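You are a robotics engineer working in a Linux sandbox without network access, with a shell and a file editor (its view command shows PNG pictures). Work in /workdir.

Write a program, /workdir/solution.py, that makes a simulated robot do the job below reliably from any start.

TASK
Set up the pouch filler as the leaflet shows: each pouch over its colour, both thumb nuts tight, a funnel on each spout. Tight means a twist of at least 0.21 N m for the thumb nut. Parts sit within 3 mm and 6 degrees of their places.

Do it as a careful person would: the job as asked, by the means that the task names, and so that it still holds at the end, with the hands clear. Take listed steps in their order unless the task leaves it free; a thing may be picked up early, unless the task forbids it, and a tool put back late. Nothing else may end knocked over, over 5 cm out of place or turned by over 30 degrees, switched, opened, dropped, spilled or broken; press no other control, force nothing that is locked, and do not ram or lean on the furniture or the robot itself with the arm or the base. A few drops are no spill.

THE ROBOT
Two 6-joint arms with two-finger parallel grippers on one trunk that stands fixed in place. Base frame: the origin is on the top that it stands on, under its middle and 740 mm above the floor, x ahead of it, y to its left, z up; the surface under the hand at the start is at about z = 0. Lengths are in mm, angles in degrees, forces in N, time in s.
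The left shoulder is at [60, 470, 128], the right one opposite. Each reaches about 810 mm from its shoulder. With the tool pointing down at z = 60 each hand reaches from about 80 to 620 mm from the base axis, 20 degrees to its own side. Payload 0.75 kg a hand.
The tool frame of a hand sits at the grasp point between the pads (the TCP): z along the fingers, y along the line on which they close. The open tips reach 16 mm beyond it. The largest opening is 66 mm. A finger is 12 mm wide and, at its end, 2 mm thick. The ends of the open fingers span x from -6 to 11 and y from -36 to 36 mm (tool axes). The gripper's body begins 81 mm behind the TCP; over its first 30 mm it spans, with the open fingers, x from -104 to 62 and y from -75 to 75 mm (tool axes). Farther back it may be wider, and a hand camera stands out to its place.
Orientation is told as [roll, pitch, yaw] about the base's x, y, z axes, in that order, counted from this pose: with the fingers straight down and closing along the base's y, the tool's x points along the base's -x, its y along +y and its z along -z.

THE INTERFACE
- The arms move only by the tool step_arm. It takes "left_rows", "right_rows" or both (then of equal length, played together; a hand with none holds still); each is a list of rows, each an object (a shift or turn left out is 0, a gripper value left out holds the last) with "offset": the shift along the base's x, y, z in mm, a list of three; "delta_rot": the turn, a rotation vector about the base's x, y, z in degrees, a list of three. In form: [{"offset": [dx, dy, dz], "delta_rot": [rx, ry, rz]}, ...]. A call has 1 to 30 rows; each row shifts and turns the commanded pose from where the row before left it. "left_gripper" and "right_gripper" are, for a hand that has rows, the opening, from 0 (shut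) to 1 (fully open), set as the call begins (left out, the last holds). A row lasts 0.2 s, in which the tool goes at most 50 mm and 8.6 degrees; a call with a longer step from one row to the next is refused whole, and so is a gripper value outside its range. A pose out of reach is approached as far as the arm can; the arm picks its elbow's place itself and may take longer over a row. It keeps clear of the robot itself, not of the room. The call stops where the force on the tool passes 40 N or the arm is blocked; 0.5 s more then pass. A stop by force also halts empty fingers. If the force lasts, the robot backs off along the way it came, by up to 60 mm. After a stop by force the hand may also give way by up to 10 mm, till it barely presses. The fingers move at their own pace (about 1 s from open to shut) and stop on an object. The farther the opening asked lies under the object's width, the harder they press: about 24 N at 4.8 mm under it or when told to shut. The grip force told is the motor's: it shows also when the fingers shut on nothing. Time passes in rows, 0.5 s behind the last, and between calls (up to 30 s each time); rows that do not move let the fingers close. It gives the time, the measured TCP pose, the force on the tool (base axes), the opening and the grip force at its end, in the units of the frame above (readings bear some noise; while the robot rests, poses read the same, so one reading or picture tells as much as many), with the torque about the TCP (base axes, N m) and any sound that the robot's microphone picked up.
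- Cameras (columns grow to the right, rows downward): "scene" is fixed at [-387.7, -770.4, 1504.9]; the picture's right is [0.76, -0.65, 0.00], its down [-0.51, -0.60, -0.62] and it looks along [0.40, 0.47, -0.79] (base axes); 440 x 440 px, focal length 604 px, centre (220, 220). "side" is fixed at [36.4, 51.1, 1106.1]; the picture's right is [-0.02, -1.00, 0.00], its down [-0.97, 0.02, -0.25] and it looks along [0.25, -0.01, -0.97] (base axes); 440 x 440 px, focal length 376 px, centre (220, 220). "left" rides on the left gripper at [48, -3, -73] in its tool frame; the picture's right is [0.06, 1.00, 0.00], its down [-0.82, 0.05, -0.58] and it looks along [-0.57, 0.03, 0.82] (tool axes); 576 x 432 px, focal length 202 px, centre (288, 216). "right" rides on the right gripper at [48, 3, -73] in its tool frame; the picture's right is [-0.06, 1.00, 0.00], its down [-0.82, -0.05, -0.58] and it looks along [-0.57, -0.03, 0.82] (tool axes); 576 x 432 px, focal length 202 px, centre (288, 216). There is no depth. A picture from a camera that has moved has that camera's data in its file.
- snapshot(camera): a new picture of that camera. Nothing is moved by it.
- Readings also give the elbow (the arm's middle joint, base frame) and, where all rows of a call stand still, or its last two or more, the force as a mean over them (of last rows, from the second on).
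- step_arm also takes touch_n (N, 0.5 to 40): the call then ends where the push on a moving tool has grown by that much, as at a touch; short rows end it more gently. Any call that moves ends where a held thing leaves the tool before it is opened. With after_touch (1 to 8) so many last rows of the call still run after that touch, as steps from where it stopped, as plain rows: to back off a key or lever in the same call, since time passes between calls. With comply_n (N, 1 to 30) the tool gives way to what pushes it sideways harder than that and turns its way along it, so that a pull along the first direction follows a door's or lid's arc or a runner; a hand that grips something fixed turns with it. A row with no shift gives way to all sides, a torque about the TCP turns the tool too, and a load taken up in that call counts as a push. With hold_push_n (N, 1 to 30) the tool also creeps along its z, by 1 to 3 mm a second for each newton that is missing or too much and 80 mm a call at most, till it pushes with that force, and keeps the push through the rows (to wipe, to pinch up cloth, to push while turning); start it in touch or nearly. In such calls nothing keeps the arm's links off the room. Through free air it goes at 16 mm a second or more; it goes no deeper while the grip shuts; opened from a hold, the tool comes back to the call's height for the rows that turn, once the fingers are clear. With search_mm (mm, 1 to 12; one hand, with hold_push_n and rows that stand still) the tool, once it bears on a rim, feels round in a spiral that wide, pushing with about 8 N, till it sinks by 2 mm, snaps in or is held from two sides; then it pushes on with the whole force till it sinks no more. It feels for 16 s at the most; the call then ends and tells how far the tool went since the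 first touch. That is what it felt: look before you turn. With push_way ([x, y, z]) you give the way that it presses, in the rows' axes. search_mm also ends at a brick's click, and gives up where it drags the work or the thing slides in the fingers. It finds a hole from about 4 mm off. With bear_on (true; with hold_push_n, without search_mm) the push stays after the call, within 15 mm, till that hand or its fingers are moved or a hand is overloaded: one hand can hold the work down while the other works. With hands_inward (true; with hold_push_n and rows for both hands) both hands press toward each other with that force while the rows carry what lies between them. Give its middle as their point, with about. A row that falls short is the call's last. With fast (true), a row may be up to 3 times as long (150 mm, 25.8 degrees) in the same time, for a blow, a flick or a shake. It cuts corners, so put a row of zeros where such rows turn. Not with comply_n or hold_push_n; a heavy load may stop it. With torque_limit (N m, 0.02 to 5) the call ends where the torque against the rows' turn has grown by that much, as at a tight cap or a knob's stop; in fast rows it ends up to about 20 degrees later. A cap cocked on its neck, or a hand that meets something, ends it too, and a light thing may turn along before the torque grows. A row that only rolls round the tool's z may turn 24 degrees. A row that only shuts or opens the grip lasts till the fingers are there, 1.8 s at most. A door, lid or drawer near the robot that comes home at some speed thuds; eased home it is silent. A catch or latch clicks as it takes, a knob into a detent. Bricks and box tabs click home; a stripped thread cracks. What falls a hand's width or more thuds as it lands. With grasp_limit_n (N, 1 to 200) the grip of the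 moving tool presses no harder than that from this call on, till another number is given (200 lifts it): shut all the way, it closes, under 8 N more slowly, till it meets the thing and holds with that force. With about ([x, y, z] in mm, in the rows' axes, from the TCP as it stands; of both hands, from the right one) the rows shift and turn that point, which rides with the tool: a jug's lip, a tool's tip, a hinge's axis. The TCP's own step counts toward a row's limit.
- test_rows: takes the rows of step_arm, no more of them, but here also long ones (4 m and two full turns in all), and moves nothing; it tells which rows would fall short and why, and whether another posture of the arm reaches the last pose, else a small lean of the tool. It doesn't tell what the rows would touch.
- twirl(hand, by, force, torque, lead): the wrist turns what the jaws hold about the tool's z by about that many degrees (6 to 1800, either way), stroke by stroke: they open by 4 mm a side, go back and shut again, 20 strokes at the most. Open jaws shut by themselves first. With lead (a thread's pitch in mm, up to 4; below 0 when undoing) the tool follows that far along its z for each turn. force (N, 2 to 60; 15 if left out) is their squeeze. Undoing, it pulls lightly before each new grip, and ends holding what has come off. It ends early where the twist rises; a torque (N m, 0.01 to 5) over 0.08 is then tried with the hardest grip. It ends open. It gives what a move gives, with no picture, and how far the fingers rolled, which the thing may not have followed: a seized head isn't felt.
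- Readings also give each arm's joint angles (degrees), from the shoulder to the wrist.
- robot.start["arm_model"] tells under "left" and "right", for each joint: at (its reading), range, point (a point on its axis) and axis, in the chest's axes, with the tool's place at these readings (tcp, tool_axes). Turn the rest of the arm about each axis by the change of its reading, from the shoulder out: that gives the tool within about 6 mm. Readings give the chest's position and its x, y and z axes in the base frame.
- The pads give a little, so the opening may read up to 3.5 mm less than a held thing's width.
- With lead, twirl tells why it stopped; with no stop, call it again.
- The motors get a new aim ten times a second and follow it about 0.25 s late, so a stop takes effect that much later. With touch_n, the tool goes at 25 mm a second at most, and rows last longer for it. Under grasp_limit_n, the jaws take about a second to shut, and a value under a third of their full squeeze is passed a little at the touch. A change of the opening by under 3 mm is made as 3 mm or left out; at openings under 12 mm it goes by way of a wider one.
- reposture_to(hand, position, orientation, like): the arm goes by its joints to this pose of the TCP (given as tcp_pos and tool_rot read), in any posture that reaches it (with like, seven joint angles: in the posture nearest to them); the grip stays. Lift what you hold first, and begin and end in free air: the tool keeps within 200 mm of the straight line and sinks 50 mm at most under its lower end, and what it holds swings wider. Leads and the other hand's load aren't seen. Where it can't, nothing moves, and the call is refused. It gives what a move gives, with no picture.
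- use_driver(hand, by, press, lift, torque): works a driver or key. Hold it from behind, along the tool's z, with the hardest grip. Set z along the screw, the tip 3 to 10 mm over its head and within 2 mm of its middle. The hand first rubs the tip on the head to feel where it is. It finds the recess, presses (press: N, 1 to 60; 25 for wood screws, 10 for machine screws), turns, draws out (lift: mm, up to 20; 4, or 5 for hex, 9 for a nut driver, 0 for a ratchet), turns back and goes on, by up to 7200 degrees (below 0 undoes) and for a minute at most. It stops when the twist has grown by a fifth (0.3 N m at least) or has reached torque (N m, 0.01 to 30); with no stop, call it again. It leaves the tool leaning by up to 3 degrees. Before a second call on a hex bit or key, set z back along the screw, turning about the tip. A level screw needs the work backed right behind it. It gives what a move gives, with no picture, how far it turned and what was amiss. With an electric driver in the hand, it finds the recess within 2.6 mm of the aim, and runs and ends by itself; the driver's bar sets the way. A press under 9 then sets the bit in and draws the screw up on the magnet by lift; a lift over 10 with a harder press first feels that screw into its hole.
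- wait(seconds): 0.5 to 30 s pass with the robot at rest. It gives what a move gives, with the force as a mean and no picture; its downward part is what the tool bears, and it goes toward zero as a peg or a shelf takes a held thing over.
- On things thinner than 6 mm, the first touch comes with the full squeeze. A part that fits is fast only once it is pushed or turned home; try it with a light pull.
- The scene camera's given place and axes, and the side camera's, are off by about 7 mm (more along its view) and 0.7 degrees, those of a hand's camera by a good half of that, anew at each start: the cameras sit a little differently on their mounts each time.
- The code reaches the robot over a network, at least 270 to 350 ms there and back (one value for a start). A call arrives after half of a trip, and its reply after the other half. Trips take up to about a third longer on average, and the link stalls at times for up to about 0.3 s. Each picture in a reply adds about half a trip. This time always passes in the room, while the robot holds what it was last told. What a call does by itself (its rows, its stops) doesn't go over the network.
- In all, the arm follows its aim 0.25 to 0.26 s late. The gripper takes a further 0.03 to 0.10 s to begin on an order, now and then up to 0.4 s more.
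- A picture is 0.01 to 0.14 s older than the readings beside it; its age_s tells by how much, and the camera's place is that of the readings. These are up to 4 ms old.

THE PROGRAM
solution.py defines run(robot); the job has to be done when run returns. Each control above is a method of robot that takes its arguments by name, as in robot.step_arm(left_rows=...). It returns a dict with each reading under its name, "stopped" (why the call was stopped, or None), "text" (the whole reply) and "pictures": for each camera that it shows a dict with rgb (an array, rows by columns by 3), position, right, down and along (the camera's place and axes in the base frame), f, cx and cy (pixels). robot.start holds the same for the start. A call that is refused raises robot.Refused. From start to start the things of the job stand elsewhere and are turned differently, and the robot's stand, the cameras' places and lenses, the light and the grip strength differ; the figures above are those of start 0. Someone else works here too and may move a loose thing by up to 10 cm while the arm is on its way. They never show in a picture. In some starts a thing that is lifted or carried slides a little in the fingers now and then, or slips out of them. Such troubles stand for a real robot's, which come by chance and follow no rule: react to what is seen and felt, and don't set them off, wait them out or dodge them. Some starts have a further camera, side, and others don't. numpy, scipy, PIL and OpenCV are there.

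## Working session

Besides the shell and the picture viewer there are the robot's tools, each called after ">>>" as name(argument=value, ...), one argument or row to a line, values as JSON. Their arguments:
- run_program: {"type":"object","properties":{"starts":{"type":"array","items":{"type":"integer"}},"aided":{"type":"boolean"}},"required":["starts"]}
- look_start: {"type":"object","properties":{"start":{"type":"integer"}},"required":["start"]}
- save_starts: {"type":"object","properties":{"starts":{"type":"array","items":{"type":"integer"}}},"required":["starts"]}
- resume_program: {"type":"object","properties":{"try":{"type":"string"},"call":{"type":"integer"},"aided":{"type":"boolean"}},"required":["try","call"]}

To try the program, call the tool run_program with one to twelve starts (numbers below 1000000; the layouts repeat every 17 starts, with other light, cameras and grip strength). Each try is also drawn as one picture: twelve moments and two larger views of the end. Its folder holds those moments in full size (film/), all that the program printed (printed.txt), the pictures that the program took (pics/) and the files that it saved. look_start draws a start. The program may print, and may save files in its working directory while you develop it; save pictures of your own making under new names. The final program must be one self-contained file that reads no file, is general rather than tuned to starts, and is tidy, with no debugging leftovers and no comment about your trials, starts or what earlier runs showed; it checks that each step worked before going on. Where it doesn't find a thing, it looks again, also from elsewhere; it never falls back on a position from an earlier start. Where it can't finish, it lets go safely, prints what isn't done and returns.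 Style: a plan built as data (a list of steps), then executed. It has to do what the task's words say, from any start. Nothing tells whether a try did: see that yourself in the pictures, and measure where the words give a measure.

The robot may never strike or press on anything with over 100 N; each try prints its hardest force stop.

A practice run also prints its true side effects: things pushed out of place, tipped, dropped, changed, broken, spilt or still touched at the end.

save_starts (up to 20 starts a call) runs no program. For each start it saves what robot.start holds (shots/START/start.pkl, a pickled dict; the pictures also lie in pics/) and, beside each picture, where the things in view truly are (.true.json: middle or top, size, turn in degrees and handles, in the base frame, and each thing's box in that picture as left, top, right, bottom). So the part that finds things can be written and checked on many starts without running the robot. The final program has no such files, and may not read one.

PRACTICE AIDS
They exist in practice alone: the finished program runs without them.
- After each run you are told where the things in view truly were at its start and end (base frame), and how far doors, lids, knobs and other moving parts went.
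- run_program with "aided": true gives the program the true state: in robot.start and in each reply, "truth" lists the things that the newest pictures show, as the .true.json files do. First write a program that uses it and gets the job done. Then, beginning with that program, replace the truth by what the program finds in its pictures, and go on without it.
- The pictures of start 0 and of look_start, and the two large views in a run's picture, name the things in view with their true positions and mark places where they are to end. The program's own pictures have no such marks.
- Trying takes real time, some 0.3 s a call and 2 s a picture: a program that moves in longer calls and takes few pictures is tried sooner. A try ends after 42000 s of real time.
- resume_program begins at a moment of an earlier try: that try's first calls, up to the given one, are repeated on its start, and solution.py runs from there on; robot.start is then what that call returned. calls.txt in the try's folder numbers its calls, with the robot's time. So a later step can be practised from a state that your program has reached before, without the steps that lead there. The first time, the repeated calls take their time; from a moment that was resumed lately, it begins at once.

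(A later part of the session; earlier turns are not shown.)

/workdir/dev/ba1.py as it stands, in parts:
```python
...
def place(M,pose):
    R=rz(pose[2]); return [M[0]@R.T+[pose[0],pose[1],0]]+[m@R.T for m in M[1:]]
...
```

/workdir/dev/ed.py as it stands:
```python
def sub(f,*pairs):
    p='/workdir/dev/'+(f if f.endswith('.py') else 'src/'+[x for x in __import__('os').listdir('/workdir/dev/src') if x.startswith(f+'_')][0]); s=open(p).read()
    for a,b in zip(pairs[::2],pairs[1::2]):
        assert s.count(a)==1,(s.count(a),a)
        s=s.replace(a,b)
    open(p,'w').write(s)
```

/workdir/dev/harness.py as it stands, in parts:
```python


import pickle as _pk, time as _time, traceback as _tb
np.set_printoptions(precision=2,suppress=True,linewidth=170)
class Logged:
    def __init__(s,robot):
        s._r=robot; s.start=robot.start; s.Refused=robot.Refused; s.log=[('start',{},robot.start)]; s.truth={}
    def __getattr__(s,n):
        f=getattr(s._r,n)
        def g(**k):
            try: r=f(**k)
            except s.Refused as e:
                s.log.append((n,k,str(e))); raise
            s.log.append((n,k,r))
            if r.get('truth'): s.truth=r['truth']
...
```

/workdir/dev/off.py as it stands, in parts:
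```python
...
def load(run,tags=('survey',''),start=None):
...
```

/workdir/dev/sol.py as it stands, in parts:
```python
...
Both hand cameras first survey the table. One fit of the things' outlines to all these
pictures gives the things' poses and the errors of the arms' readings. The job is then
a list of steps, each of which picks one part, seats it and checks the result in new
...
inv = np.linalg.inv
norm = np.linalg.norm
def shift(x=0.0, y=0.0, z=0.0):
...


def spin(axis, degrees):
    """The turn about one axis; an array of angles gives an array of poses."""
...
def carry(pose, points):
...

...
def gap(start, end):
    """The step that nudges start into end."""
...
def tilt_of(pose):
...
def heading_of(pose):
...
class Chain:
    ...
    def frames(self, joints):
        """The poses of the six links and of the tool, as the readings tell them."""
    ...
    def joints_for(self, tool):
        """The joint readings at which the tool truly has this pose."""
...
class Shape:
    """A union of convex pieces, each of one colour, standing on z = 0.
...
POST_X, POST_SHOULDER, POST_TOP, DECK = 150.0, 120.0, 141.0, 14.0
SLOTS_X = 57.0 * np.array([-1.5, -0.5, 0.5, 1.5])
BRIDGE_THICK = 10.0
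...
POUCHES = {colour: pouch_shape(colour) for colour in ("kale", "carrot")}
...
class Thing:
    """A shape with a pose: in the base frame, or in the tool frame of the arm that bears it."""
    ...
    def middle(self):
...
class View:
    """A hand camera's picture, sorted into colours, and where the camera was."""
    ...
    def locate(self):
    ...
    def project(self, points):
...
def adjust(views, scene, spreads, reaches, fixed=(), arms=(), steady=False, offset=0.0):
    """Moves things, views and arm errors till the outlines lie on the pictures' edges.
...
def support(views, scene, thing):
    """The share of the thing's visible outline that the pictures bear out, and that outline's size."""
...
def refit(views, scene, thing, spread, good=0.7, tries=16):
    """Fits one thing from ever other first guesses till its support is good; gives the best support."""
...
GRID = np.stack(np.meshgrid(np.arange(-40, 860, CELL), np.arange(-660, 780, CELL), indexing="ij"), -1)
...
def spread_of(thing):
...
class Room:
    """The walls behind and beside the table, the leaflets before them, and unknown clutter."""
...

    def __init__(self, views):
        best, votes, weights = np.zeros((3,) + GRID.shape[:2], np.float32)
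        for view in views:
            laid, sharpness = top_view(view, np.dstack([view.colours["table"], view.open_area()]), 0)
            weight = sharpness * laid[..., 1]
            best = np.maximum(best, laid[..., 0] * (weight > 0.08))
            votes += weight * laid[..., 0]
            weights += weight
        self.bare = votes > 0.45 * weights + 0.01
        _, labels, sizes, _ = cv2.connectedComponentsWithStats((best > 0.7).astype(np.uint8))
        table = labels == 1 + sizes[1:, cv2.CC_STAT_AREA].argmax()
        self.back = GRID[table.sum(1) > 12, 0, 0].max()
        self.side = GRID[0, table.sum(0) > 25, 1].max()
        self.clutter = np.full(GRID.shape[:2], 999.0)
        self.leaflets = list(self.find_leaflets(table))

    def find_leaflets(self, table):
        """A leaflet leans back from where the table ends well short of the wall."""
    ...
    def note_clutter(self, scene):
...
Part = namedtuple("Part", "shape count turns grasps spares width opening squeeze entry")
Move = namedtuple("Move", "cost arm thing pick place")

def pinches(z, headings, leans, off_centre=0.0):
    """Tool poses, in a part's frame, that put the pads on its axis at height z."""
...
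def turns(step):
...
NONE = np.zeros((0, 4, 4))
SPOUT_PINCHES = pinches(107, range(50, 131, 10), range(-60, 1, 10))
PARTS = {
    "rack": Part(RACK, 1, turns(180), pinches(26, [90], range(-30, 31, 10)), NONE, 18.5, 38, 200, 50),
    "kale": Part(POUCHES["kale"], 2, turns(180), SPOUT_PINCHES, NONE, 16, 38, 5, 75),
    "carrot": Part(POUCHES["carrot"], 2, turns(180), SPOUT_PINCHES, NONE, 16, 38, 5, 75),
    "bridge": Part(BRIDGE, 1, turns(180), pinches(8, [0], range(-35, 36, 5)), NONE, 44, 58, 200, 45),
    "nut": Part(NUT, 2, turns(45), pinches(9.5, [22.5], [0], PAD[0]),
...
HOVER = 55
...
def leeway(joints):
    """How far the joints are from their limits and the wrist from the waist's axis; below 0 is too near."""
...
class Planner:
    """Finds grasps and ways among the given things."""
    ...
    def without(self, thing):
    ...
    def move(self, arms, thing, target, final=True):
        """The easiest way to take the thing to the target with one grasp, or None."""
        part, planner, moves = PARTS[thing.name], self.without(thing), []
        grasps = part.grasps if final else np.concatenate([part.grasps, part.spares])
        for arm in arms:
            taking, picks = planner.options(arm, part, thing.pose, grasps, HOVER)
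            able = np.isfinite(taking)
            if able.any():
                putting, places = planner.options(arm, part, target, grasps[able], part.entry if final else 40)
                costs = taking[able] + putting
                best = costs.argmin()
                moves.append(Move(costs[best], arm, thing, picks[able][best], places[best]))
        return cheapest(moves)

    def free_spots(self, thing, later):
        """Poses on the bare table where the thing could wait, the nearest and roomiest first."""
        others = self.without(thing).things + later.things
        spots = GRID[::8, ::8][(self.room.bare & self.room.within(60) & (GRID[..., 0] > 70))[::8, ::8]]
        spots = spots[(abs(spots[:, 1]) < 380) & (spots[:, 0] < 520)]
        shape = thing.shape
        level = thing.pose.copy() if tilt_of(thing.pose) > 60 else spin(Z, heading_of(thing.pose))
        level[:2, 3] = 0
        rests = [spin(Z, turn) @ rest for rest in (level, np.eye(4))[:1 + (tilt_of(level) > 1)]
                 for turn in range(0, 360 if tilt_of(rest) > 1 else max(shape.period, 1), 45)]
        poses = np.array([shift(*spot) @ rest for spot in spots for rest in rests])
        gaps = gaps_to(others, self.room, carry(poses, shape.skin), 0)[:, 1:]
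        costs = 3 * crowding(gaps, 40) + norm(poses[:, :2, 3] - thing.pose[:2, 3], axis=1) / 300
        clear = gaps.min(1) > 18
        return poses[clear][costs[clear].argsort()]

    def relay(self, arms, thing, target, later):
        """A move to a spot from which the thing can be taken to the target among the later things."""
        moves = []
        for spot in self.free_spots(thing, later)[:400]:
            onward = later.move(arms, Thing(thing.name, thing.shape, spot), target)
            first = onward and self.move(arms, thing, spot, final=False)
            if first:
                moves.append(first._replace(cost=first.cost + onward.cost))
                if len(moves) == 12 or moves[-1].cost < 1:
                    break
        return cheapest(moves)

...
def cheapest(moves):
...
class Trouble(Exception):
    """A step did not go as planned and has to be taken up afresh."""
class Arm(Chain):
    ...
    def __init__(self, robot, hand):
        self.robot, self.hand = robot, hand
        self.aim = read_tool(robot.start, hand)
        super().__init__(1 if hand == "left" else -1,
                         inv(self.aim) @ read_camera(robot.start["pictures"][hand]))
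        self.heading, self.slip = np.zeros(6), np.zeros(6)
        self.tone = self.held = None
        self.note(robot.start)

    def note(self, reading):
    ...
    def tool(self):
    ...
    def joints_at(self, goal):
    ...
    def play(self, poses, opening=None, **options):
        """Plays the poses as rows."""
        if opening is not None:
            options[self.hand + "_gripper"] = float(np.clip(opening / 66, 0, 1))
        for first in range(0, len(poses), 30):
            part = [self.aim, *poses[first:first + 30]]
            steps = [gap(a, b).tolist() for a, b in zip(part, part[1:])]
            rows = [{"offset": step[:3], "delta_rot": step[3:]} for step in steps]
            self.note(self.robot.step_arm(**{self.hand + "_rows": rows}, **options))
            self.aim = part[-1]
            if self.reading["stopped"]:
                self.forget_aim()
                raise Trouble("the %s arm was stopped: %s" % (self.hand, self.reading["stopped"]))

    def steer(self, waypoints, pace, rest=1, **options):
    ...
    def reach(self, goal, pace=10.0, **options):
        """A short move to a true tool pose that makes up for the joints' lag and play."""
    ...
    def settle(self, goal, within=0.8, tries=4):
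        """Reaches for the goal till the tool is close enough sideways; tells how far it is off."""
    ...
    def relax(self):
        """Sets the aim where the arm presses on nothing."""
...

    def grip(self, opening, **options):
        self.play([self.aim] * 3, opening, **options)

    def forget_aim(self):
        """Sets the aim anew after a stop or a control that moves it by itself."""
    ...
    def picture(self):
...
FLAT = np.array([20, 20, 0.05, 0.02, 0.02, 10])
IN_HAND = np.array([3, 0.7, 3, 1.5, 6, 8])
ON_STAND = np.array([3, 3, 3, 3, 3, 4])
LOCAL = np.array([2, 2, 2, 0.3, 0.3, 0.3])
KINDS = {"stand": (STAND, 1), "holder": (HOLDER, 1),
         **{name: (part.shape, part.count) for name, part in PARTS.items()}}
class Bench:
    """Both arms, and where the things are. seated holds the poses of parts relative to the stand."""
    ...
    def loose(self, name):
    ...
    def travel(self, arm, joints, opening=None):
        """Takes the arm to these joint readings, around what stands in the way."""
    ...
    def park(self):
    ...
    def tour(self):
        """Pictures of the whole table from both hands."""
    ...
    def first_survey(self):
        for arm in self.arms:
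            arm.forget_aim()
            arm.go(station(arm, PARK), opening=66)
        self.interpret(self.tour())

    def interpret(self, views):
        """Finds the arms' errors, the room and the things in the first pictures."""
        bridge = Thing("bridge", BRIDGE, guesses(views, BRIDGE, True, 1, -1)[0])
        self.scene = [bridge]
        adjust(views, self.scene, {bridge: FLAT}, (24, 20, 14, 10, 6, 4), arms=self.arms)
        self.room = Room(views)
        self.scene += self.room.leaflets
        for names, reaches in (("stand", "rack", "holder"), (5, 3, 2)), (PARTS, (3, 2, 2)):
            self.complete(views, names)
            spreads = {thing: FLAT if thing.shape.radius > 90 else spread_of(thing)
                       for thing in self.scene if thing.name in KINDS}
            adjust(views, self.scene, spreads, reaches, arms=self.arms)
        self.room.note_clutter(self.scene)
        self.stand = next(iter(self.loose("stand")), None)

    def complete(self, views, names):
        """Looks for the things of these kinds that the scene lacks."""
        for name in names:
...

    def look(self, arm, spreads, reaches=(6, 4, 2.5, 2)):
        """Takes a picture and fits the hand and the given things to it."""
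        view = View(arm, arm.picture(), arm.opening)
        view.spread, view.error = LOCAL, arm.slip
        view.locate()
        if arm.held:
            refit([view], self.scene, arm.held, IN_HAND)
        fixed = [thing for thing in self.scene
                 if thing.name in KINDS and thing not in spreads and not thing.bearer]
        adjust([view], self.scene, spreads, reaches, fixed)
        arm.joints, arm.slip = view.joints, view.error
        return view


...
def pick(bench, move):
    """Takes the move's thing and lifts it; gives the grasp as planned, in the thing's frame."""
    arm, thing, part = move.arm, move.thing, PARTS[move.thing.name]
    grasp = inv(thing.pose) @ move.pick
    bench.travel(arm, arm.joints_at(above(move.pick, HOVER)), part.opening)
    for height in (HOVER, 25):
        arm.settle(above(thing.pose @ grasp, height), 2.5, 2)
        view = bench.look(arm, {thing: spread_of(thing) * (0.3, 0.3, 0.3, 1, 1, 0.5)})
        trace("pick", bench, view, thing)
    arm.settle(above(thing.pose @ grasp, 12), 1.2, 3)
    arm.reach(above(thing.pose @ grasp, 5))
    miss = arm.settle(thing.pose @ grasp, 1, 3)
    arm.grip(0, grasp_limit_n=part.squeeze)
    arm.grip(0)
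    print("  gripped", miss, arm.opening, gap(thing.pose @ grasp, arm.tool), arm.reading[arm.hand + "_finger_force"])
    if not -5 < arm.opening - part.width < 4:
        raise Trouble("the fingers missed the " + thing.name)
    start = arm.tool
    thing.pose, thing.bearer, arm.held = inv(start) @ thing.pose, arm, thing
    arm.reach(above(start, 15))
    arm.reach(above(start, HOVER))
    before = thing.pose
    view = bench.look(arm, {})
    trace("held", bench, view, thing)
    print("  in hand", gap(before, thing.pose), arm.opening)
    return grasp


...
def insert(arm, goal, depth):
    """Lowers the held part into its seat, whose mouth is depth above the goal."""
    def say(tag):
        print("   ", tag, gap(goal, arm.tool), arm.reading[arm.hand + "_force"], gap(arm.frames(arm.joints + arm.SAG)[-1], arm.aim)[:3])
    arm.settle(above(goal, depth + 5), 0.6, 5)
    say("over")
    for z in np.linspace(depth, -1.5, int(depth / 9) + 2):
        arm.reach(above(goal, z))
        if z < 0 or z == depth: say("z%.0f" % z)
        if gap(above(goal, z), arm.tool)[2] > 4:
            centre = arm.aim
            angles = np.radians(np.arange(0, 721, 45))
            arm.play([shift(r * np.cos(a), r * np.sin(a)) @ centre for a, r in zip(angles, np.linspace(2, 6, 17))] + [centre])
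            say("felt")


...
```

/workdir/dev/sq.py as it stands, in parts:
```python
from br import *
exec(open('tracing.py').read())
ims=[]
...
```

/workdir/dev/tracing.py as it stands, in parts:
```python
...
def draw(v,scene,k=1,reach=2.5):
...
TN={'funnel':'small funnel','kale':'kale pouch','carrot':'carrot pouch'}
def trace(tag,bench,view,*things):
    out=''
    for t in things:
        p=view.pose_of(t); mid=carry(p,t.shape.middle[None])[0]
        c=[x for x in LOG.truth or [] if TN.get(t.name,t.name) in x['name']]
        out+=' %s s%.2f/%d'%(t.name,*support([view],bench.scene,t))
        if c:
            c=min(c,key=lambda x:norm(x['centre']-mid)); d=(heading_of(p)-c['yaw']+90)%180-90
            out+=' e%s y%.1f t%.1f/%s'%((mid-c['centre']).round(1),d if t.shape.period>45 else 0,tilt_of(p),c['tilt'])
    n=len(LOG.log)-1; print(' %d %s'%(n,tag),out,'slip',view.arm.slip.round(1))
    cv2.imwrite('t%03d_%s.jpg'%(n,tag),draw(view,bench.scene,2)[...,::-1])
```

View /workdir/v/a.png

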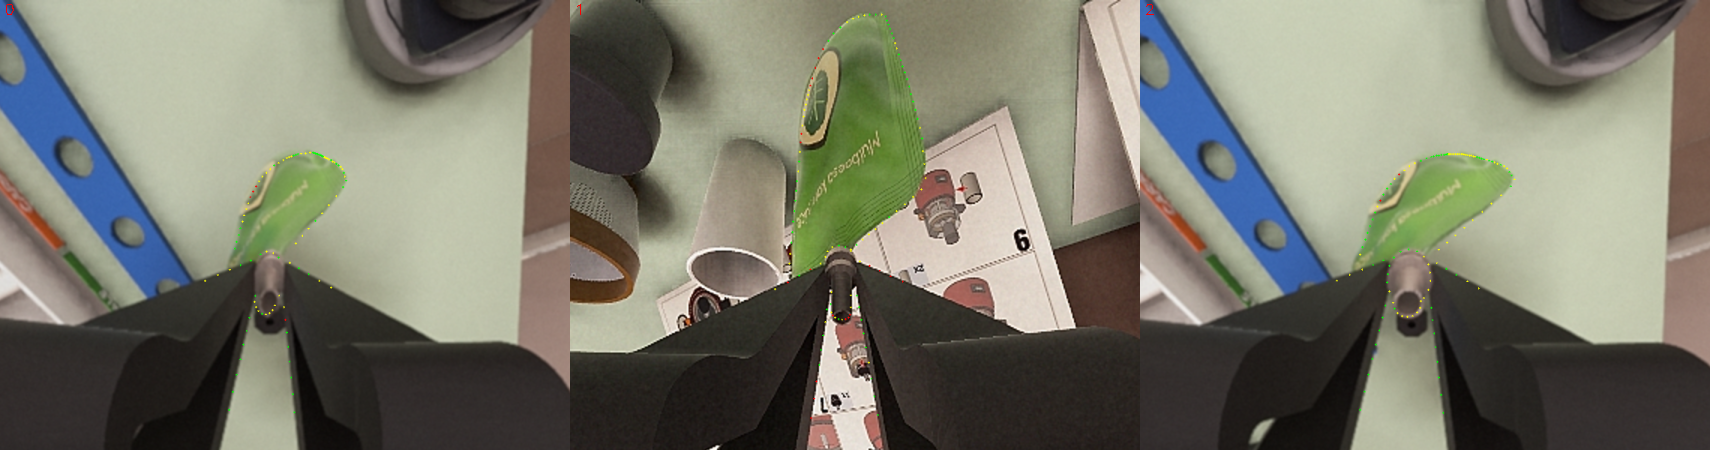

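```bash
cd /workdir/dev; python3 - <<'E'
from ed import sub
sub('e','''SPOUT_PINCHES = pinches(107, range(50, 131, 10), range(-60, 1, 10))
''','''SPOUT_PINCHES = pinches(106, (80, 90, 100), range(-60, 1, 10)), pinches(106, (30, 60, 120, 150), range(-60, 61, 20))
''','''turns(180), SPOUT_PINCHES, NONE, 16, 38, 5, 75),
    "carrot": Part(POUCHES["carrot"], 2, turns(180), SPOUT_PINCHES, NONE, 16, 38, 5, 75),''','''turns(180), *SPOUT_PINCHES, 13, 38, 10, 75),
    "carrot": Part(POUCHES["carrot"], 2, turns(180), *SPOUT_PINCHES, 13, 38, 10, 75),''',
'Move = namedtuple("Move", "cost arm thing pick place")','Move = namedtuple("Move", "cost arm thing pick place target")',
'picks[able][best], places[best]))','picks[able][best], places[best], target))',
'''        """A move to a spot from which the thing can be taken to the target among the later things."""
        moves = []
        for spot in self.free_spots(thing, later)[:400]:
''','''        """A move to a spot from which the thing can be taken to the target among the later things."""
        moves = []
        for spot in self.free_spots(thing, later)[:400] if self.can_take(arms, thing) else ():
''','''    def free_spots(self''','''    def can_take(self, arms, thing):
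        return self.move(arms, thing, thing.pose, final=False) is not None

    def free_spots(self''')
s=open('src/g_bench.py').read()
s=s[:s.index('    def look(')]+'''    def survey_again(self):
        """Looks the whole table over, to learn what has moved and to find what is lost."""
        views = self.tour()
        if self.stand and refit(views, self.scene, self.stand, FLAT)[0] < 0.5:
            self.scene.remove(self.stand)
            self.complete(views, ["stand"])
            self.stand = next(iter(self.loose("stand")), None)
        for thing, pose in self.seated.items():
            thing.pose = self.stand.pose @ pose if self.stand else thing.pose
        for thing in [thing for thing in self.scene if thing.name in KINDS]:
            share, size = refit(views, self.scene, thing, NEARBY * (spread_of(thing) > 1) + 0.02, tries=1)
            trace_survey(thing, share, size)  #D
            if share < 0.4 and size > 10:
                self.forget(thing)
        self.complete(views, KINDS)
        self.stand = next(iter(self.loose("stand")), None)
        self.room.note_bare(views)
        self.room.note_clutter(self.scene)
        trace_scene(self)  #D

    def forget(self, thing):
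        self.scene.remove(thing)
        self.seated.pop(thing, None)

    def look(self, arm, spreads):
        """Takes a picture, fits the hand, its load and the given things to it, and tells their supports."""
        view = View(arm, arm.picture(), arm.opening)
        view.spread, view.error = LOCAL, arm.slip
        view.locate()
        if arm.held:
            self.check_hold(view, arm.held)
        fixed = [thing for thing in self.scene
                 if thing.name in KINDS and thing not in spreads and not thing.bearer]
        adjust([view], self.scene, spreads, (6, 4, 2.5, 2), fixed)
        arm.joints, arm.slip = view.joints, view.error
        trace(self, view, *spreads, arm.held)  #D
        return view

    def check_hold(self, view, thing):
        """Follows a thing that has slid in the fingers."""
        thing.squash = min((view.arm.opening + 3.9) / 19.2, 1) if thing.name in POUCHES else 1
        before, kept = thing.pose, support([view], self.scene, thing)[0]
        if kept < view.arm.hold - 0.15:
            share, size = refit([view], self.scene, thing, IN_HAND, min(view.arm.hold - 0.1, 0.75))
            if share < kept + 0.1 or size < 8:
                thing.pose = before
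            view.arm.hold = min(view.arm.hold, max(share, kept, 0.7))
            print("   refit %.2f>%.2f" % (kept, share), thing.error.round(1) if thing.pose is not before else "kept")  #D
'''
s=s.replace("ON_STAND = np.array([3, 3, 3, 3, 3, 4])","NEARBY = np.array([3, 3, 3, 3, 3, 4])")
open('src/g_bench.py','w').write(s)
sub('d','''    def __init__(self, views):
        best, votes''','''    def __init__(self, views):
        _, labels, sizes, _ = cv2.connectedComponentsWithStats(self.note_bare(views).astype(np.uint8))
        table = labels == 1 + sizes[1:, cv2.CC_STAT_AREA].argmax()
        self.back = GRID[table.sum(1) > 12, 0, 0].max()
        self.side = GRID[0, table.sum(0) > 25, 1].max()
        self.clutter = np.full(GRID.shape[:2], 999.0)
        self.leaflets = list(self.find_leaflets(table))

    def note_bare(self, views):
        """Notes where most pictures show the bare table; gives the cells where any does."""
        best, votes''','''        _, labels, sizes, _ = cv2.connectedComponentsWithStats((best > 0.7).astype(np.uint8))
        table = labels == 1 + sizes[1:, cv2.CC_STAT_AREA].argmax()
        self.back = GRID[table.sum(1) > 12, 0, 0].max()
        self.side = GRID[0, table.sum(0) > 25, 1].max()
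        self.clutter = np.full(GRID.shape[:2], 999.0)
        self.leaflets = list(self.find_leaflets(table))
''','''        return best > 0.7
''')
sub('f','''        self.tone = self.held = None
''','''        self.tone = self.held = self.hold = None
''','''            if self.reading["stopped"]:
                self.forget_aim()
                raise Trouble("the %s arm was stopped: %s" % (self.hand, self.reading["stopped"]))
''','''            why = self.reading["stopped"]
            if why:
                self.forget_aim()
                raise Trouble(why)
''')
sub('g','''        self.stand = next(iter(self.loose("stand")), None)

    def complete''','''        self.stand = next(iter(self.loose("stand")), None)
        return views

    def complete''','''        self.interpret(self.tour())''','''        return self.interpret(self.tour())''')
E
cat > src/h_skills.py <<'E'


# --------------------------------------------------------------- picking and placing

def above(pose, height):
    return shift(z=height) @ pose


def alike(shape, pose):
    """The poses in which the shape looks, and works, as in this one."""
    return pose @ turns(shape.period if shape.period > 45 else 1)


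def closest(poses, pose):
    return poses[(poses[:, :3, :3] * pose[:3, :3]).sum((1, 2)).argmax()]


def goal_for(move, target):
    """The tool pose next to the planned one that brings the held thing to the target."""
    return closest(alike(move.thing.shape, target) @ inv(move.thing.pose), move.place)


def pick(bench, move):
    """Goes to the move's thing, checks that it is still there, takes it and lifts it."""
    arm, thing, part = move.arm, move.thing, PARTS[move.thing.name]
    grasp = inv(thing.pose) @ move.pick
    bench.travel(arm, arm.joints_at(above(move.pick, HOVER)), part.opening)
    for height in (HOVER, 25):
        arm.settle(above(thing.pose @ grasp, height), 2.5, 2)
        view = bench.look(arm, {thing: spread_of(thing) * (0.3, 0.3, 0.3, 0.5, 0.5, 0.3)})
        if support([view], bench.scene, thing)[0] < 0.4:
            raise Trouble("the %s is no longer where it was seen" % thing.name)
    arm.settle(above(thing.pose @ grasp, 12), 1.2, 3)
    arm.reach(above(thing.pose @ grasp, 5))
    miss = arm.settle(thing.pose @ grasp, 1, 3)
    if norm(miss[:3]) > 5:
        raise Trouble("the fingers did not get around the " + thing.name)
    arm.grip(0, grasp_limit_n=part.squeeze)
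    arm.grip(0)
    print("  gripped", miss[:3].round(1), arm.opening, gap(thing.pose @ grasp, arm.tool)[:3].round(1), arm.reading[arm.hand + "_finger_force"])  #D
    if not -5 < arm.opening - part.width < 4:
        raise Trouble("the fingers missed the " + thing.name)
    start = arm.tool
    thing.pose, thing.bearer = inv(start) @ thing.pose, arm
    arm.held, arm.hold = thing, 2
    arm.reach(above(start, 15))
    arm.reach(above(start, HOVER))
    bench.look(arm, {})


def let_go(arm):
    """Opens the hand without pressing on anything, and draws it straight up."""
    thing = arm.held
    arm.relax()
    thing.pose, thing.bearer, arm.held = arm.tool @ thing.pose, None, None
    arm.grip(min(PARTS[thing.name].width + 14, 66))
    arm.withdraw(HOVER)


def put_down(bench, move):
    """Sets the held thing on the table at the move's target."""
    arm, thing = move.arm, move.thing
    bench.travel(arm, arm.joints_at(above(goal_for(move, move.target), 40)))
    bench.look(arm, {})
    goal = goal_for(move, move.target)
    for height in (20, 8, 2, -1.5):
        arm.reach(above(goal, height))
    let_go(arm)
    thing.pose = closest(alike(thing.shape, move.target), thing.pose)
    view = bench.look(arm, {thing: spread_of(thing) * (0.3, 0.3, 0.3, 0.5, 0.5, 0.3)})
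    if support([view], bench.scene, thing)[0] < 0.4:
        raise Trouble("the %s did not stay where it was set down" % thing.name)


def insert(arm, goal, depth):
    """Lowers the held part into its seat, whose mouth is depth above the goal."""
    def say(tag):  #D
        print("   ", tag, gap(goal, arm.tool).round(1), arm.reading[arm.hand + "_force"], gap(arm.frames(arm.joints + arm.SAG)[-1], arm.aim)[:3].round(1))  #D
    arm.settle(above(goal, depth + 5), 0.6, 5)
    say("over")  #D
    for height in np.linspace(depth, -1.5, int(depth / 9) + 2):
        arm.reach(above(goal, height))
        if height < 0 or depth < 30: say("z%.0f" % height)  #D
        if gap(above(goal, height), arm.tool)[2] > 4:
            centre, angles = arm.aim, np.radians(np.arange(0, 721, 45))
            arm.play([shift(r * np.cos(a), r * np.sin(a)) @ centre
                      for a, r in zip(angles, np.linspace(2, 6, 17))] + [centre])
            say("felt")  #D


def tighten(arm):
    for _ in range(4):
        arm.note(arm.robot.twirl(hand=arm.hand, by=1800, force=15, torque=0.3, lead=1.25))
        text = arm.reading["text"]
        print("  twirl", arm.tool[:3, 3], {k: v for k, v in arm.reading.items() if not k.startswith(("left", "right", "chest", "text", "truth", "pictures"))})  #D
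        if "twist" in text:
            break
    arm.forget_aim()


def seat(bench, move, step):
    """Sets the held part into its place on the stand, and checks that it sits there."""
    arm, thing, entry = move.arm, move.thing, PARTS[move.thing.name].entry
    base = step.base(bench)
    bench.travel(arm, arm.joints_at(above(goal_for(move, step.target(bench)), entry)))
    for height in (entry, step.depth + 12):
        arm.settle(above(goal_for(move, step.target(bench)), height), 2, 2)
        bench.look(arm, {base: np.array([1.5, 1.5, 0.05, 0.02, 0.02, 0.5])})
    insert(arm, goal_for(move, step.target(bench)), step.depth)
    if thing.name == "nut":
        tighten(arm)
    let_go(arm)
    view = bench.look(arm, {thing: NEARBY})
    target = step.target(bench)
    thing.pose = closest(alike(thing.shape, thing.pose), target)
    print("  result", gap(target, thing.pose).round(1))  #D
    bench.seated[thing] = inv(bench.stand.pose) @ thing.pose
    step.thing = thing
E
cat > src/i_run.py <<'E'


# ------------------------------------------------------------------------- the plan

class Step:
    """Seats a part at a pose on the part of an earlier step, or on the stand.

    The seat's mouth is depth above that pose. thing is the part once it sits there.
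    """

    def __init__(self, name, on, at, depth):
        self.name, self.on, self.at, self.depth = name, on, at, depth
        self.thing = None

    def done(self, bench):
        return self.thing in bench.seated

    def base(self, bench):
        return self.on.thing if self.on else bench.stand

    def target(self, bench):
        if self.on and not self.on.done(bench):
            return self.on.target(bench) @ self.at
        return self.base(bench).pose @ self.at


def slot_colours(views, stand):
    """Reads the strips on the stand's side: which pouch belongs over each slot."""
    greenness = np.zeros(len(SLOTS_X))
    for view, side in itertools.product(views, (-1, 1)):
        points = carry(stand.pose, np.array([[(x + dx, 65.5 * side, 7) for dx in (-15, 0, 15)] for x in SLOTS_X]))
        pixels, depth = view.project(points)
        facing = side * (view.camera[:3, 3] - stand.pose[:3, 3]) @ stand.pose[:3, 1] > 100
        shown = facing & (depth > 20) & (pixels > 0).all(-1) & (pixels < view.size).all(-1)
        greenness += (shown * (view.share("kale", pixels) - view.share("carrot", pixels))).sum(1)
    print("greenness", greenness)  #D
    return ["kale" if rank < 2 else "carrot" for rank in np.argsort(np.argsort(-greenness))]


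def make_plan(colours):
    """The leaflet's steps. The stand's x axis points to the robot's left."""
    rack = Step("rack", None, shift(z=8), 6)
    bridge = Step("bridge", None, shift(z=POST_SHOULDER), POST_TOP - POST_SHOULDER)
    pouches = [Step(colour, rack, shift(x, 0, 4) @ spin(Z, 90), 36) for colour in POUCHES
               for x, marked in zip(SLOTS_X[::-1], colours[::-1]) if marked == colour]
    nuts = [Step("nut", None, shift(x, 0, POST_TOP - 2), 2) for x in (POST_X, -POST_X)]
    funnels = [Step("funnel", bridge, shift(x, 0, 0.5), BRIDGE_THICK) for x in SLOTS_X]
    return [rack, *pouches, bridge, *nuts, *funnels]


def best_move(bench, now, later, things, target):
    """The next move that gets one of the things to the target, and whether it ends there.

    now and later are the planners for the present scene and for the one in which the part is seated.
    """
    direct = cheapest(later.move(bench.arms, thing, target) for thing in things)
    if direct and direct.cost < 5:
        return direct, True
    relay = cheapest(now.relay(bench.arms, thing, target, later.without(thing)) for thing in things)
    if direct and not (relay and relay.cost < direct.cost - 1.5):
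        return direct, True
    return relay, False


def early_move(bench, plan):
    """Thinks the plan through; gives a move for a part that the earlier ones would shut in."""
    later, spoken_for = bench.planner, []
    for step in plan:
        things = [thing for thing in bench.loose(step.name) if thing not in spoken_for]
        if step.done(bench) or not things:
            continue
        target = step.target(bench)
        if step.name in ("bridge", "nut"):
            move, final = best_move(bench, bench.planner, later, things, target)
            if move and not final:
                return move
        else:
            move = cheapest(later.move(bench.arms, thing, target) for thing in things)
        thing = move.thing if move else things[0]
        spoken_for.append(thing)
        later = Planner(bench.room, later.without(thing).things + [Thing(thing.name, thing.shape, target)])
    return None


def advance(bench, plan, step):
    """Makes one move toward the step."""
    things = bench.loose(step.name)
    if not things:
        raise Trouble("no loose %s was found" % step.name)
    move, final = early_move(bench, plan) if step is plan[0] else None, False
    if not move:
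        move, final = best_move(bench, bench.planner, bench.planner, things, step.target(bench))
    if not move:
        raise Trouble("no way to take the %s was found" % step.name)
    print("STEP" if final else "RELAY", move.thing.name, move.arm.hand, "%.1f" % move.cost, move.pick[:2, 3].round(), move.place[:2, 3].round(), "lean %.0f" % (180 - tilt_of(move.place)))  #D
    pick(bench, move)
    if final:
        seat(bench, move, step)
    else:
        put_down(bench, move)


def recover(bench):
    """Frees the hands after trouble and looks the table over again."""
    for arm in bench.arms:
        thing = arm.held
        if thing and arm.opening < PARTS[thing.name].width - 6:
            bench.forget(thing)
            arm.held = None
        elif thing:
            raise SystemError("still held")
    arm = bench.busy
    if arm:
        arm.grip(min(arm.opening + 14, 66))
        arm.withdraw(HOVER)
    bench.survey_again()


def execute(bench, plan):
    for _ in range(40):
        step = next((step for step in plan if not step.done(bench)), None)
        checkpoint(bench, plan)  #D
        if step is None:
            return
        try:
            advance(bench, plan, step)
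        except Trouble as trouble:
            print("Taking the %s up again: %s" % (step.name, trouble))
            recover(bench)


def run(robot):
    bench = Bench(robot)
    if RESUME: return execute(*restore(bench))  #D
    views = bench.first_survey()
    if bench.stand.pose[1, 0] < 0:
        bench.stand.pose = bench.stand.pose @ spin(Z, 180)
    trace_scene(bench)  #D
    plan = make_plan(slot_colours(views, bench.stand))
    execute(bench, plan)
    bench.park()
E
python3 - <<'E'
from ed import sub
sub('f','''    def grip(self''','''    def withdraw(self, height):
        """Draws the tool straight up, as far as the arm reaches."""
        start = self.tool
        for z in (8, 22, height):
            if leeway(self.joints_for(shift(z=z) @ start)).min() > -8 and not np.isnan(self.joints_for(shift(z=z) @ start)).any():
                self.reach(shift(z=z) @ start)

    def grip(self''')
s=open('tracing.py').read(); s=s[:s.index("def trace(")]+'''def err(t,p):
    mid=carry(p,t.shape.middle[None])[0]
    c=[x for x in LOG.truth or [] if TN.get(t.name,t.name) in x['name']]
    if not c: return ''
    c=min(c,key=lambda x:norm(x['centre']-mid)); d=(heading_of(p)-c['yaw']+90)%180-90
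    return ' e%s y%.1f t%.1f/%s'%((mid-c['centre']-GAUGE).round(1),d if t.shape.period>45 else 0,tilt_of(p),c['tilt'])
GAUGE=np.zeros(3)
def trace(bench,view,*things):
    out=''; tag=__import__('sys')._getframe(2).f_code.co_name
    for t in things:
        if t: out+=' %s s%.2f/%d'%(t.name,*support([view],bench.scene,t))+err(t,view.tool@t.pose if t.bearer else t.pose)
    n=len(LOG.log)-1+BASE; print(' %d %s'%(n,tag),out,'slip',view.arm.slip.round(1))
    cv2.imwrite('t%03d_%s.jpg'%(n,tag),draw(view,bench.scene,2)[...,::-1])
def trace_survey(t,share,size):
    if share<.6: print('  survey',t.name,t.middle.round(),'%.2f/%d'%(share,size))
def trace_scene(b):
    global GAUGE
    c=[x for e in LOG.log if isinstance(e[2],dict) for x in e[2].get('truth') or [] if 'stand' in x['name']]
    if c and b.stand: GAUGE=np.r_[(b.stand.middle-c[-1]['centre'])[:2],0]
    print('scene',*['%s%s%s'%(t.name[:3],t.middle[:2].round().astype(int),'T%d'%tilt_of(t.pose) if tilt_of(t.pose)>3 else '') for t in b.scene if t not in b.seated and t.name in KINDS],'gauge',GAUGE[:2].round(1))
BASE=0
def checkpoint(b,plan):
    n=len(LOG.log)-1+BASE; i=lambda t:b.scene.index(t) if t in b.scene else None
    D=dict(n=n,gauge=GAUGE,arms=[{k:v for k,v in a.__dict__.items() if k not in('robot','held')} for a in b.arms],busy=b.busy and b.busy.hand,
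      scene=[(t.name,t.pose,t.shape.corners if t.name=='leaflet' else None) for t in b.scene],seated={i(t):p for t,p in b.seated.items()},
      room={k:v for k,v in b.room.__dict__.items() if k!='leaflets'},plan=[(s.name,i(s.thing)) for s in plan])
    _pk.dump(D,open('cp%03d.pkl'%n,'wb')); print('cp',n,end=' ')
def restore(b,path=None):
    global GAUGE,BASE
    D=_pk.load(open(path or RESUME,'rb')); GAUGE=D['gauge']; BASE=D['n']
    for a,d in zip(b.arms,D['arms']): a.__dict__.update(d)
    b.busy=next((a for a in b.arms if a.hand==D['busy']),None)
    b.scene=[Thing(n,Shape(('pale',c)) if n=='leaflet' else KINDS[n][0],p) for n,p,c in D['scene']]
    b.seated={b.scene[i]:p for i,p in D['seated'].items()}; b.stand=b.loose('stand')[0]
    b.room=Room.__new__(Room); b.room.__dict__.update(D['room'])
    plan=make_plan(['carrot','carrot','kale','kale'])
    for s,(n,i) in zip(plan,D['plan']): s.thing=None if i is None else b.scene[i]
    return b,plan
'''
open('tracing.py','w').write(s)
E
cat > mk.sh <<'E'
#!/bin/bash
# mk.sh - : only sol.py ; mk.sh final ; mk.sh dbg [run cp] 
cd /workdir/dev
( cat src/*.py tracing.py; echo "RESUME=None"; echo "import pickle as _pk" ) > sol.py
case "$1" in
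 final) cat src/*.py | grep -v '#D$' > ../solution.py;;
 dbg) ( cat src/*.py tracing.py; if [ -n "$2" ]; then printf "RESUME='/workdir/runs/$2/cp%03d.pkl'\n" $3; else echo "RESUME=None"; fi; cat harness.py ) > ../solution.py;;
esac
E
./mk.sh dbg; python3 pl.py "range(0,17)" | grep -o "^[0-9]* \|kale[^|]*\|carrot[^|]*" | tr '\n' ' ' | sed 's/ \([0-9][0-9]*\)  /\n\1 /g'
```

```text
0  kale L0.1  kale R1.4  carrot R0.4  carrot R0.1 
1 kale R0.9  kale R0.3  carrot R0.1  carrot R0.0 
2 kale L0.3  kale R0.4  carrot R0.1  carrot R0.0 
3 kale R0.6  kale R0.3  carrot R0.1  carrot R0.1 
4 kale R0.9  kale R0.3  carrot R0.1  carrot R0.1 
5 kale R0.9  kale R0.9  carrot R0.1  carrot R0.0 
6 kale R0.9  kale R0.5  carrot R0.2  carrot R0.0 
7 kale R0.9  kale R0.3  carrot R0.1  carrot R0.0 
8 kale R0.6  kale R0.5  carrot R0.1  carrot R0.0 
9 kale L3.3  kale R2.4  carrot R3.7  carrot R0.9 
10 kale L0.1  kale R0.4  carrot R0.1  carrot R0.0 
11 kale R0.9  kale R0.5  carrot R0.1  carrot R0.1 
12 kale R0.9  kale R0.3  carrot R0.1  carrot R0.0 
13 kale R0.6  kale R0.2  carrot R0.1  carrot R0.0 
14 kale R1.0  kale R0.5  carrot R0.1  carrot R0.0 
15 kale R0.8  kale R0.5  carrot R0.1  carrot R0.0 
16 kale R0.9  kale R0.5  carrot R0.1  carrot R0.0  
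```

>>> run_program(
  starts=[0],
  aided=true,
)

```text
start 0: the program ran to its end; ended at 1254 s after 658 calls; force stops 0; side effects: none; picture: runs/014_start0/film.png
truly, at the start (base frame, mm): filling stand middle [368.0, 49.0, 71.0], turned -89.0 degrees; pouch rack middle [294.0, 376.0, 20.0], turned -96.0 degrees; blue bridge middle [245.0, 27.0, 5.0], turned -89.0 degrees; empty kale pouch middle [123.0, 65.0, 60.0], turned 15.0 degrees; small funnel middle [459.0, 458.0, 28.0], turned 87.0 degrees; empty kale pouch middle [454.0, -312.0, 60.0], turned -89.0 degrees; small funnel middle [671.0, 289.0, 28.0], turned -48.0 degrees; empty carrot pouch middle [150.0, -306.0, 60.0], turned 144.0 degrees; small funnel middle [146.0, 266.0, 28.0], turned -176.0 degrees; empty carrot pouch middle [335.0, -225.0, 60.0], turned -176.0 degrees; small funnel middle [618.0, 440.0, 28.0], turned -162.0 degrees; thumb nut middle [171.0, 170.0, 10.0], turned -46.0 degrees; thumb nut middle [477.0, 207.0, 10.0], turned 76.0 degrees; leaflet middle [611.0, 10.0, 133.0], turned -90.0 degrees; funnel holder middle [448.0, 345.0, 7.0], turned -90.0 degrees; pusher middle [398.0, -405.0, 39.0], turned -90.0 degrees
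truly, at the end (base frame, mm): filling stand middle [368.0, 49.0, 71.0], turned -89.0 degrees; pouch rack middle [369.0, 48.0, 28.0], turned -89.0 degrees; blue bridge middle [367.0, 49.0, 124.0], turned 91.0 degrees; empty kale pouch middle [365.0, 133.0, 72.0], turned -178.0 degrees; small funnel middle [368.0, 20.0, 148.0], turned 88.0 degrees; empty kale pouch middle [367.0, 76.0, 72.0], turned 0.0 degrees; small funnel middle [365.0, 134.0, 148.0], turned -78.0 degrees; empty carrot pouch middle [370.0, -38.0, 72.0], turned 180.0 degrees; small funnel middle [370.0, -37.0, 148.0], turned -90.0 degrees; empty carrot pouch middle [368.0, 19.0, 72.0], turned -172.0 degrees; small funnel middle [367.0, 77.0, 148.0], turned 54.0 degrees; thumb nut middle [365.0, 199.0, 142.0], turned -113.0 degrees; thumb nut middle [628.0, -215.0, 11.0], turned 141.0 degrees; auger middle [288.0, -410.0, 49.0], turned -90.0 degrees; pusher middle [398.0, -405.0, 39.0], turned -90.0 degrees; wiper cage middle [283.0, -525.0, 36.0], turned -90.0 degrees
1.3 -2.   1.5  0.2  0.3 -0.4] [2.8, -2.4, 3.7] [-1.6  1.3  3. ]
    z-2 [-0.2  1.4  1.8 -0.1 -0.5  0.4] [3.5, -4.7, 1.6] [-1.6  1.6 10.8]
 583 seat  funnel s0.94/16 e[-0.5 -0.2  1.5] y0.0 t0.4/0 slip [ 0.2 -0.3  1.1  0.4 -0.4 -0. ]
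  result [-0.9  0.3  1.1  0.1  0.2  0.1]
cp 583 STEP funnel left 0.1 [613. 440.] [363.  73.] lean 10
 587 pick  funnel s0.98/51 e[0.1 2.4 1.9] y0.0 t0.0/0 slip [-0.1 -0.2 -1.4 -0.   0.  -0. ]
 589 pick  funnel s0.98/53 e[0.4 2.6 2. ] y0.0 t0.0/0 slip [-0.  -0.  -1.1 -0.   0.   0. ]
  gripped [-0.2  0.7  0.3] 51.0 [-0.4  0.6 -0.2] 23.8
   refit 0.94>0.95 kept
 598 pick  funnel s0.94/51 e[0.6 2.1 3.7] y0.0 t0.4/1 slip [0. 0. 0. 0. 0. 0.]
 603 seat  bridge s0.92/35 e[ 0.1 -0.9  0.7] y0.5 t0.3/0 funnel s0.94/29 e[0.  0.4 1.7] y0.0 t0.7/2 slip [ 1.1  0.3  0.3 -0.1  0.1 -0. ]
 606 seat  bridge s0.97/28 e[ 0.1 -0.   0.7] y0.3 t0.3/0 funnel s0.91/21 e[-0.1  0.7  1.6] y0.0 t0.4/2 slip [ 1.   0.7  0.6  0.   0.1 -0. ]
    over [-0.2  0.1 14.5 -0.  -0.2 -0. ] [2.0, -4.3, 1.0] [1.8 3.3 8. ]
    z10 [ 0.4  0.3 11.6 -0.1 -0.2  0. ] [3.6, -4.1, 0.7] [1.4 3.  7.1]
    z4 [ 1.5  0.1  6.8 -0.4 -0.2 -0.1] [-0.2, 2.7, -0.7] [-1.3  0.  -6. ]
    z-2 [ 1.4  0.4  0.8 -0.2 -0.3  0.3] [1.0, -0.7, 10.5] [-2.1  0.3 -7.4]
 616 seat  funnel s0.00/0 e[1.3 1.2 1.2] y0.0 t0.5/0 slip [ 1.   0.2  0.4  0.   0.1 -0. ]
  result [ 2.1 -0.4  0.9 -0.3 -0.6  0.3]
cp 616 STEP funnel left 0.9 [662. 293.] [361. 138.] lean 40
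 621 pick  funnel s0.89/42 e[0.4 2.  3.9] y0.0 t0.0/0 slip [-0.2 -0.1 -0.2 -0.3 -0.1 -0. ]
 623 pick  funnel s0.89/46 e[0.6 2.3 3.9] y0.0 t0.0/0 slip [-0.  -0.   0.2 -0.   0.1 -0. ]
  gripped [-0.6 -0.   0.5] 50.6 [0.5 0.2 0.6] 23.7
   refit 0.57>0.74 [ 0.7  0.3 -0.4  1.6 -0.7  5. ]
 633 pick  funnel s0.75/33 e[0.1 1.8 3.1] y0.0 t1.8/1 slip [0. 0. 0. 0. 0. 0.]
 640 seat  bridge s0.97/31 e[0.1 0.5 0.7] y0.5 t0.3/0 funnel s0.70/35 e[-0.   0.8 -0.8] y0.0 t0.7/1 slip [ 0.8  0.6 -1.8 -0.2  0.2  0.3]
 643 seat  bridge s0.91/30 e[0.3 1.  0.7] y1.1 t0.3/0 funnel s0.90/28 e[-1.3  2.2  1.2] y0.0 t1.0/2 slip [-0.6  1.1 -0.6  0.1 -0.1  0.5]
    over [-0.1  0.5 14.9  0.1 -0.   0.2] [0.5, -1.5, 0.0] [-2.  1.  4.]
    z10 [-0.3 -0.6 10.6 -0.4 -0.3 -0.3] [-0.8, 0.0, 0.6] [ 0.5  0.6 -5.4]
    z4 [ 1.2 -0.1  6.6 -0.2 -0.1  0.2] [1.4, -0.2, 2.9] [-0.7  0.7 -7.8]
    z-2 [ 1.3  1.2 -0.2 -0.  -0.3  0.1] [0.2, 1.1, 5.6] [-2.2 -0.3 -9.1]
 657 seat  funnel s0.87/13 e[0.2 0.5 0.7] y0.0 t1.1/0 slip [ 0.5  0.6 -0.8  0.   0.1  0.3]
  result [ 1.6 -1.1  0.4 -0.1 -1.4 -0.1]
cp 657
```

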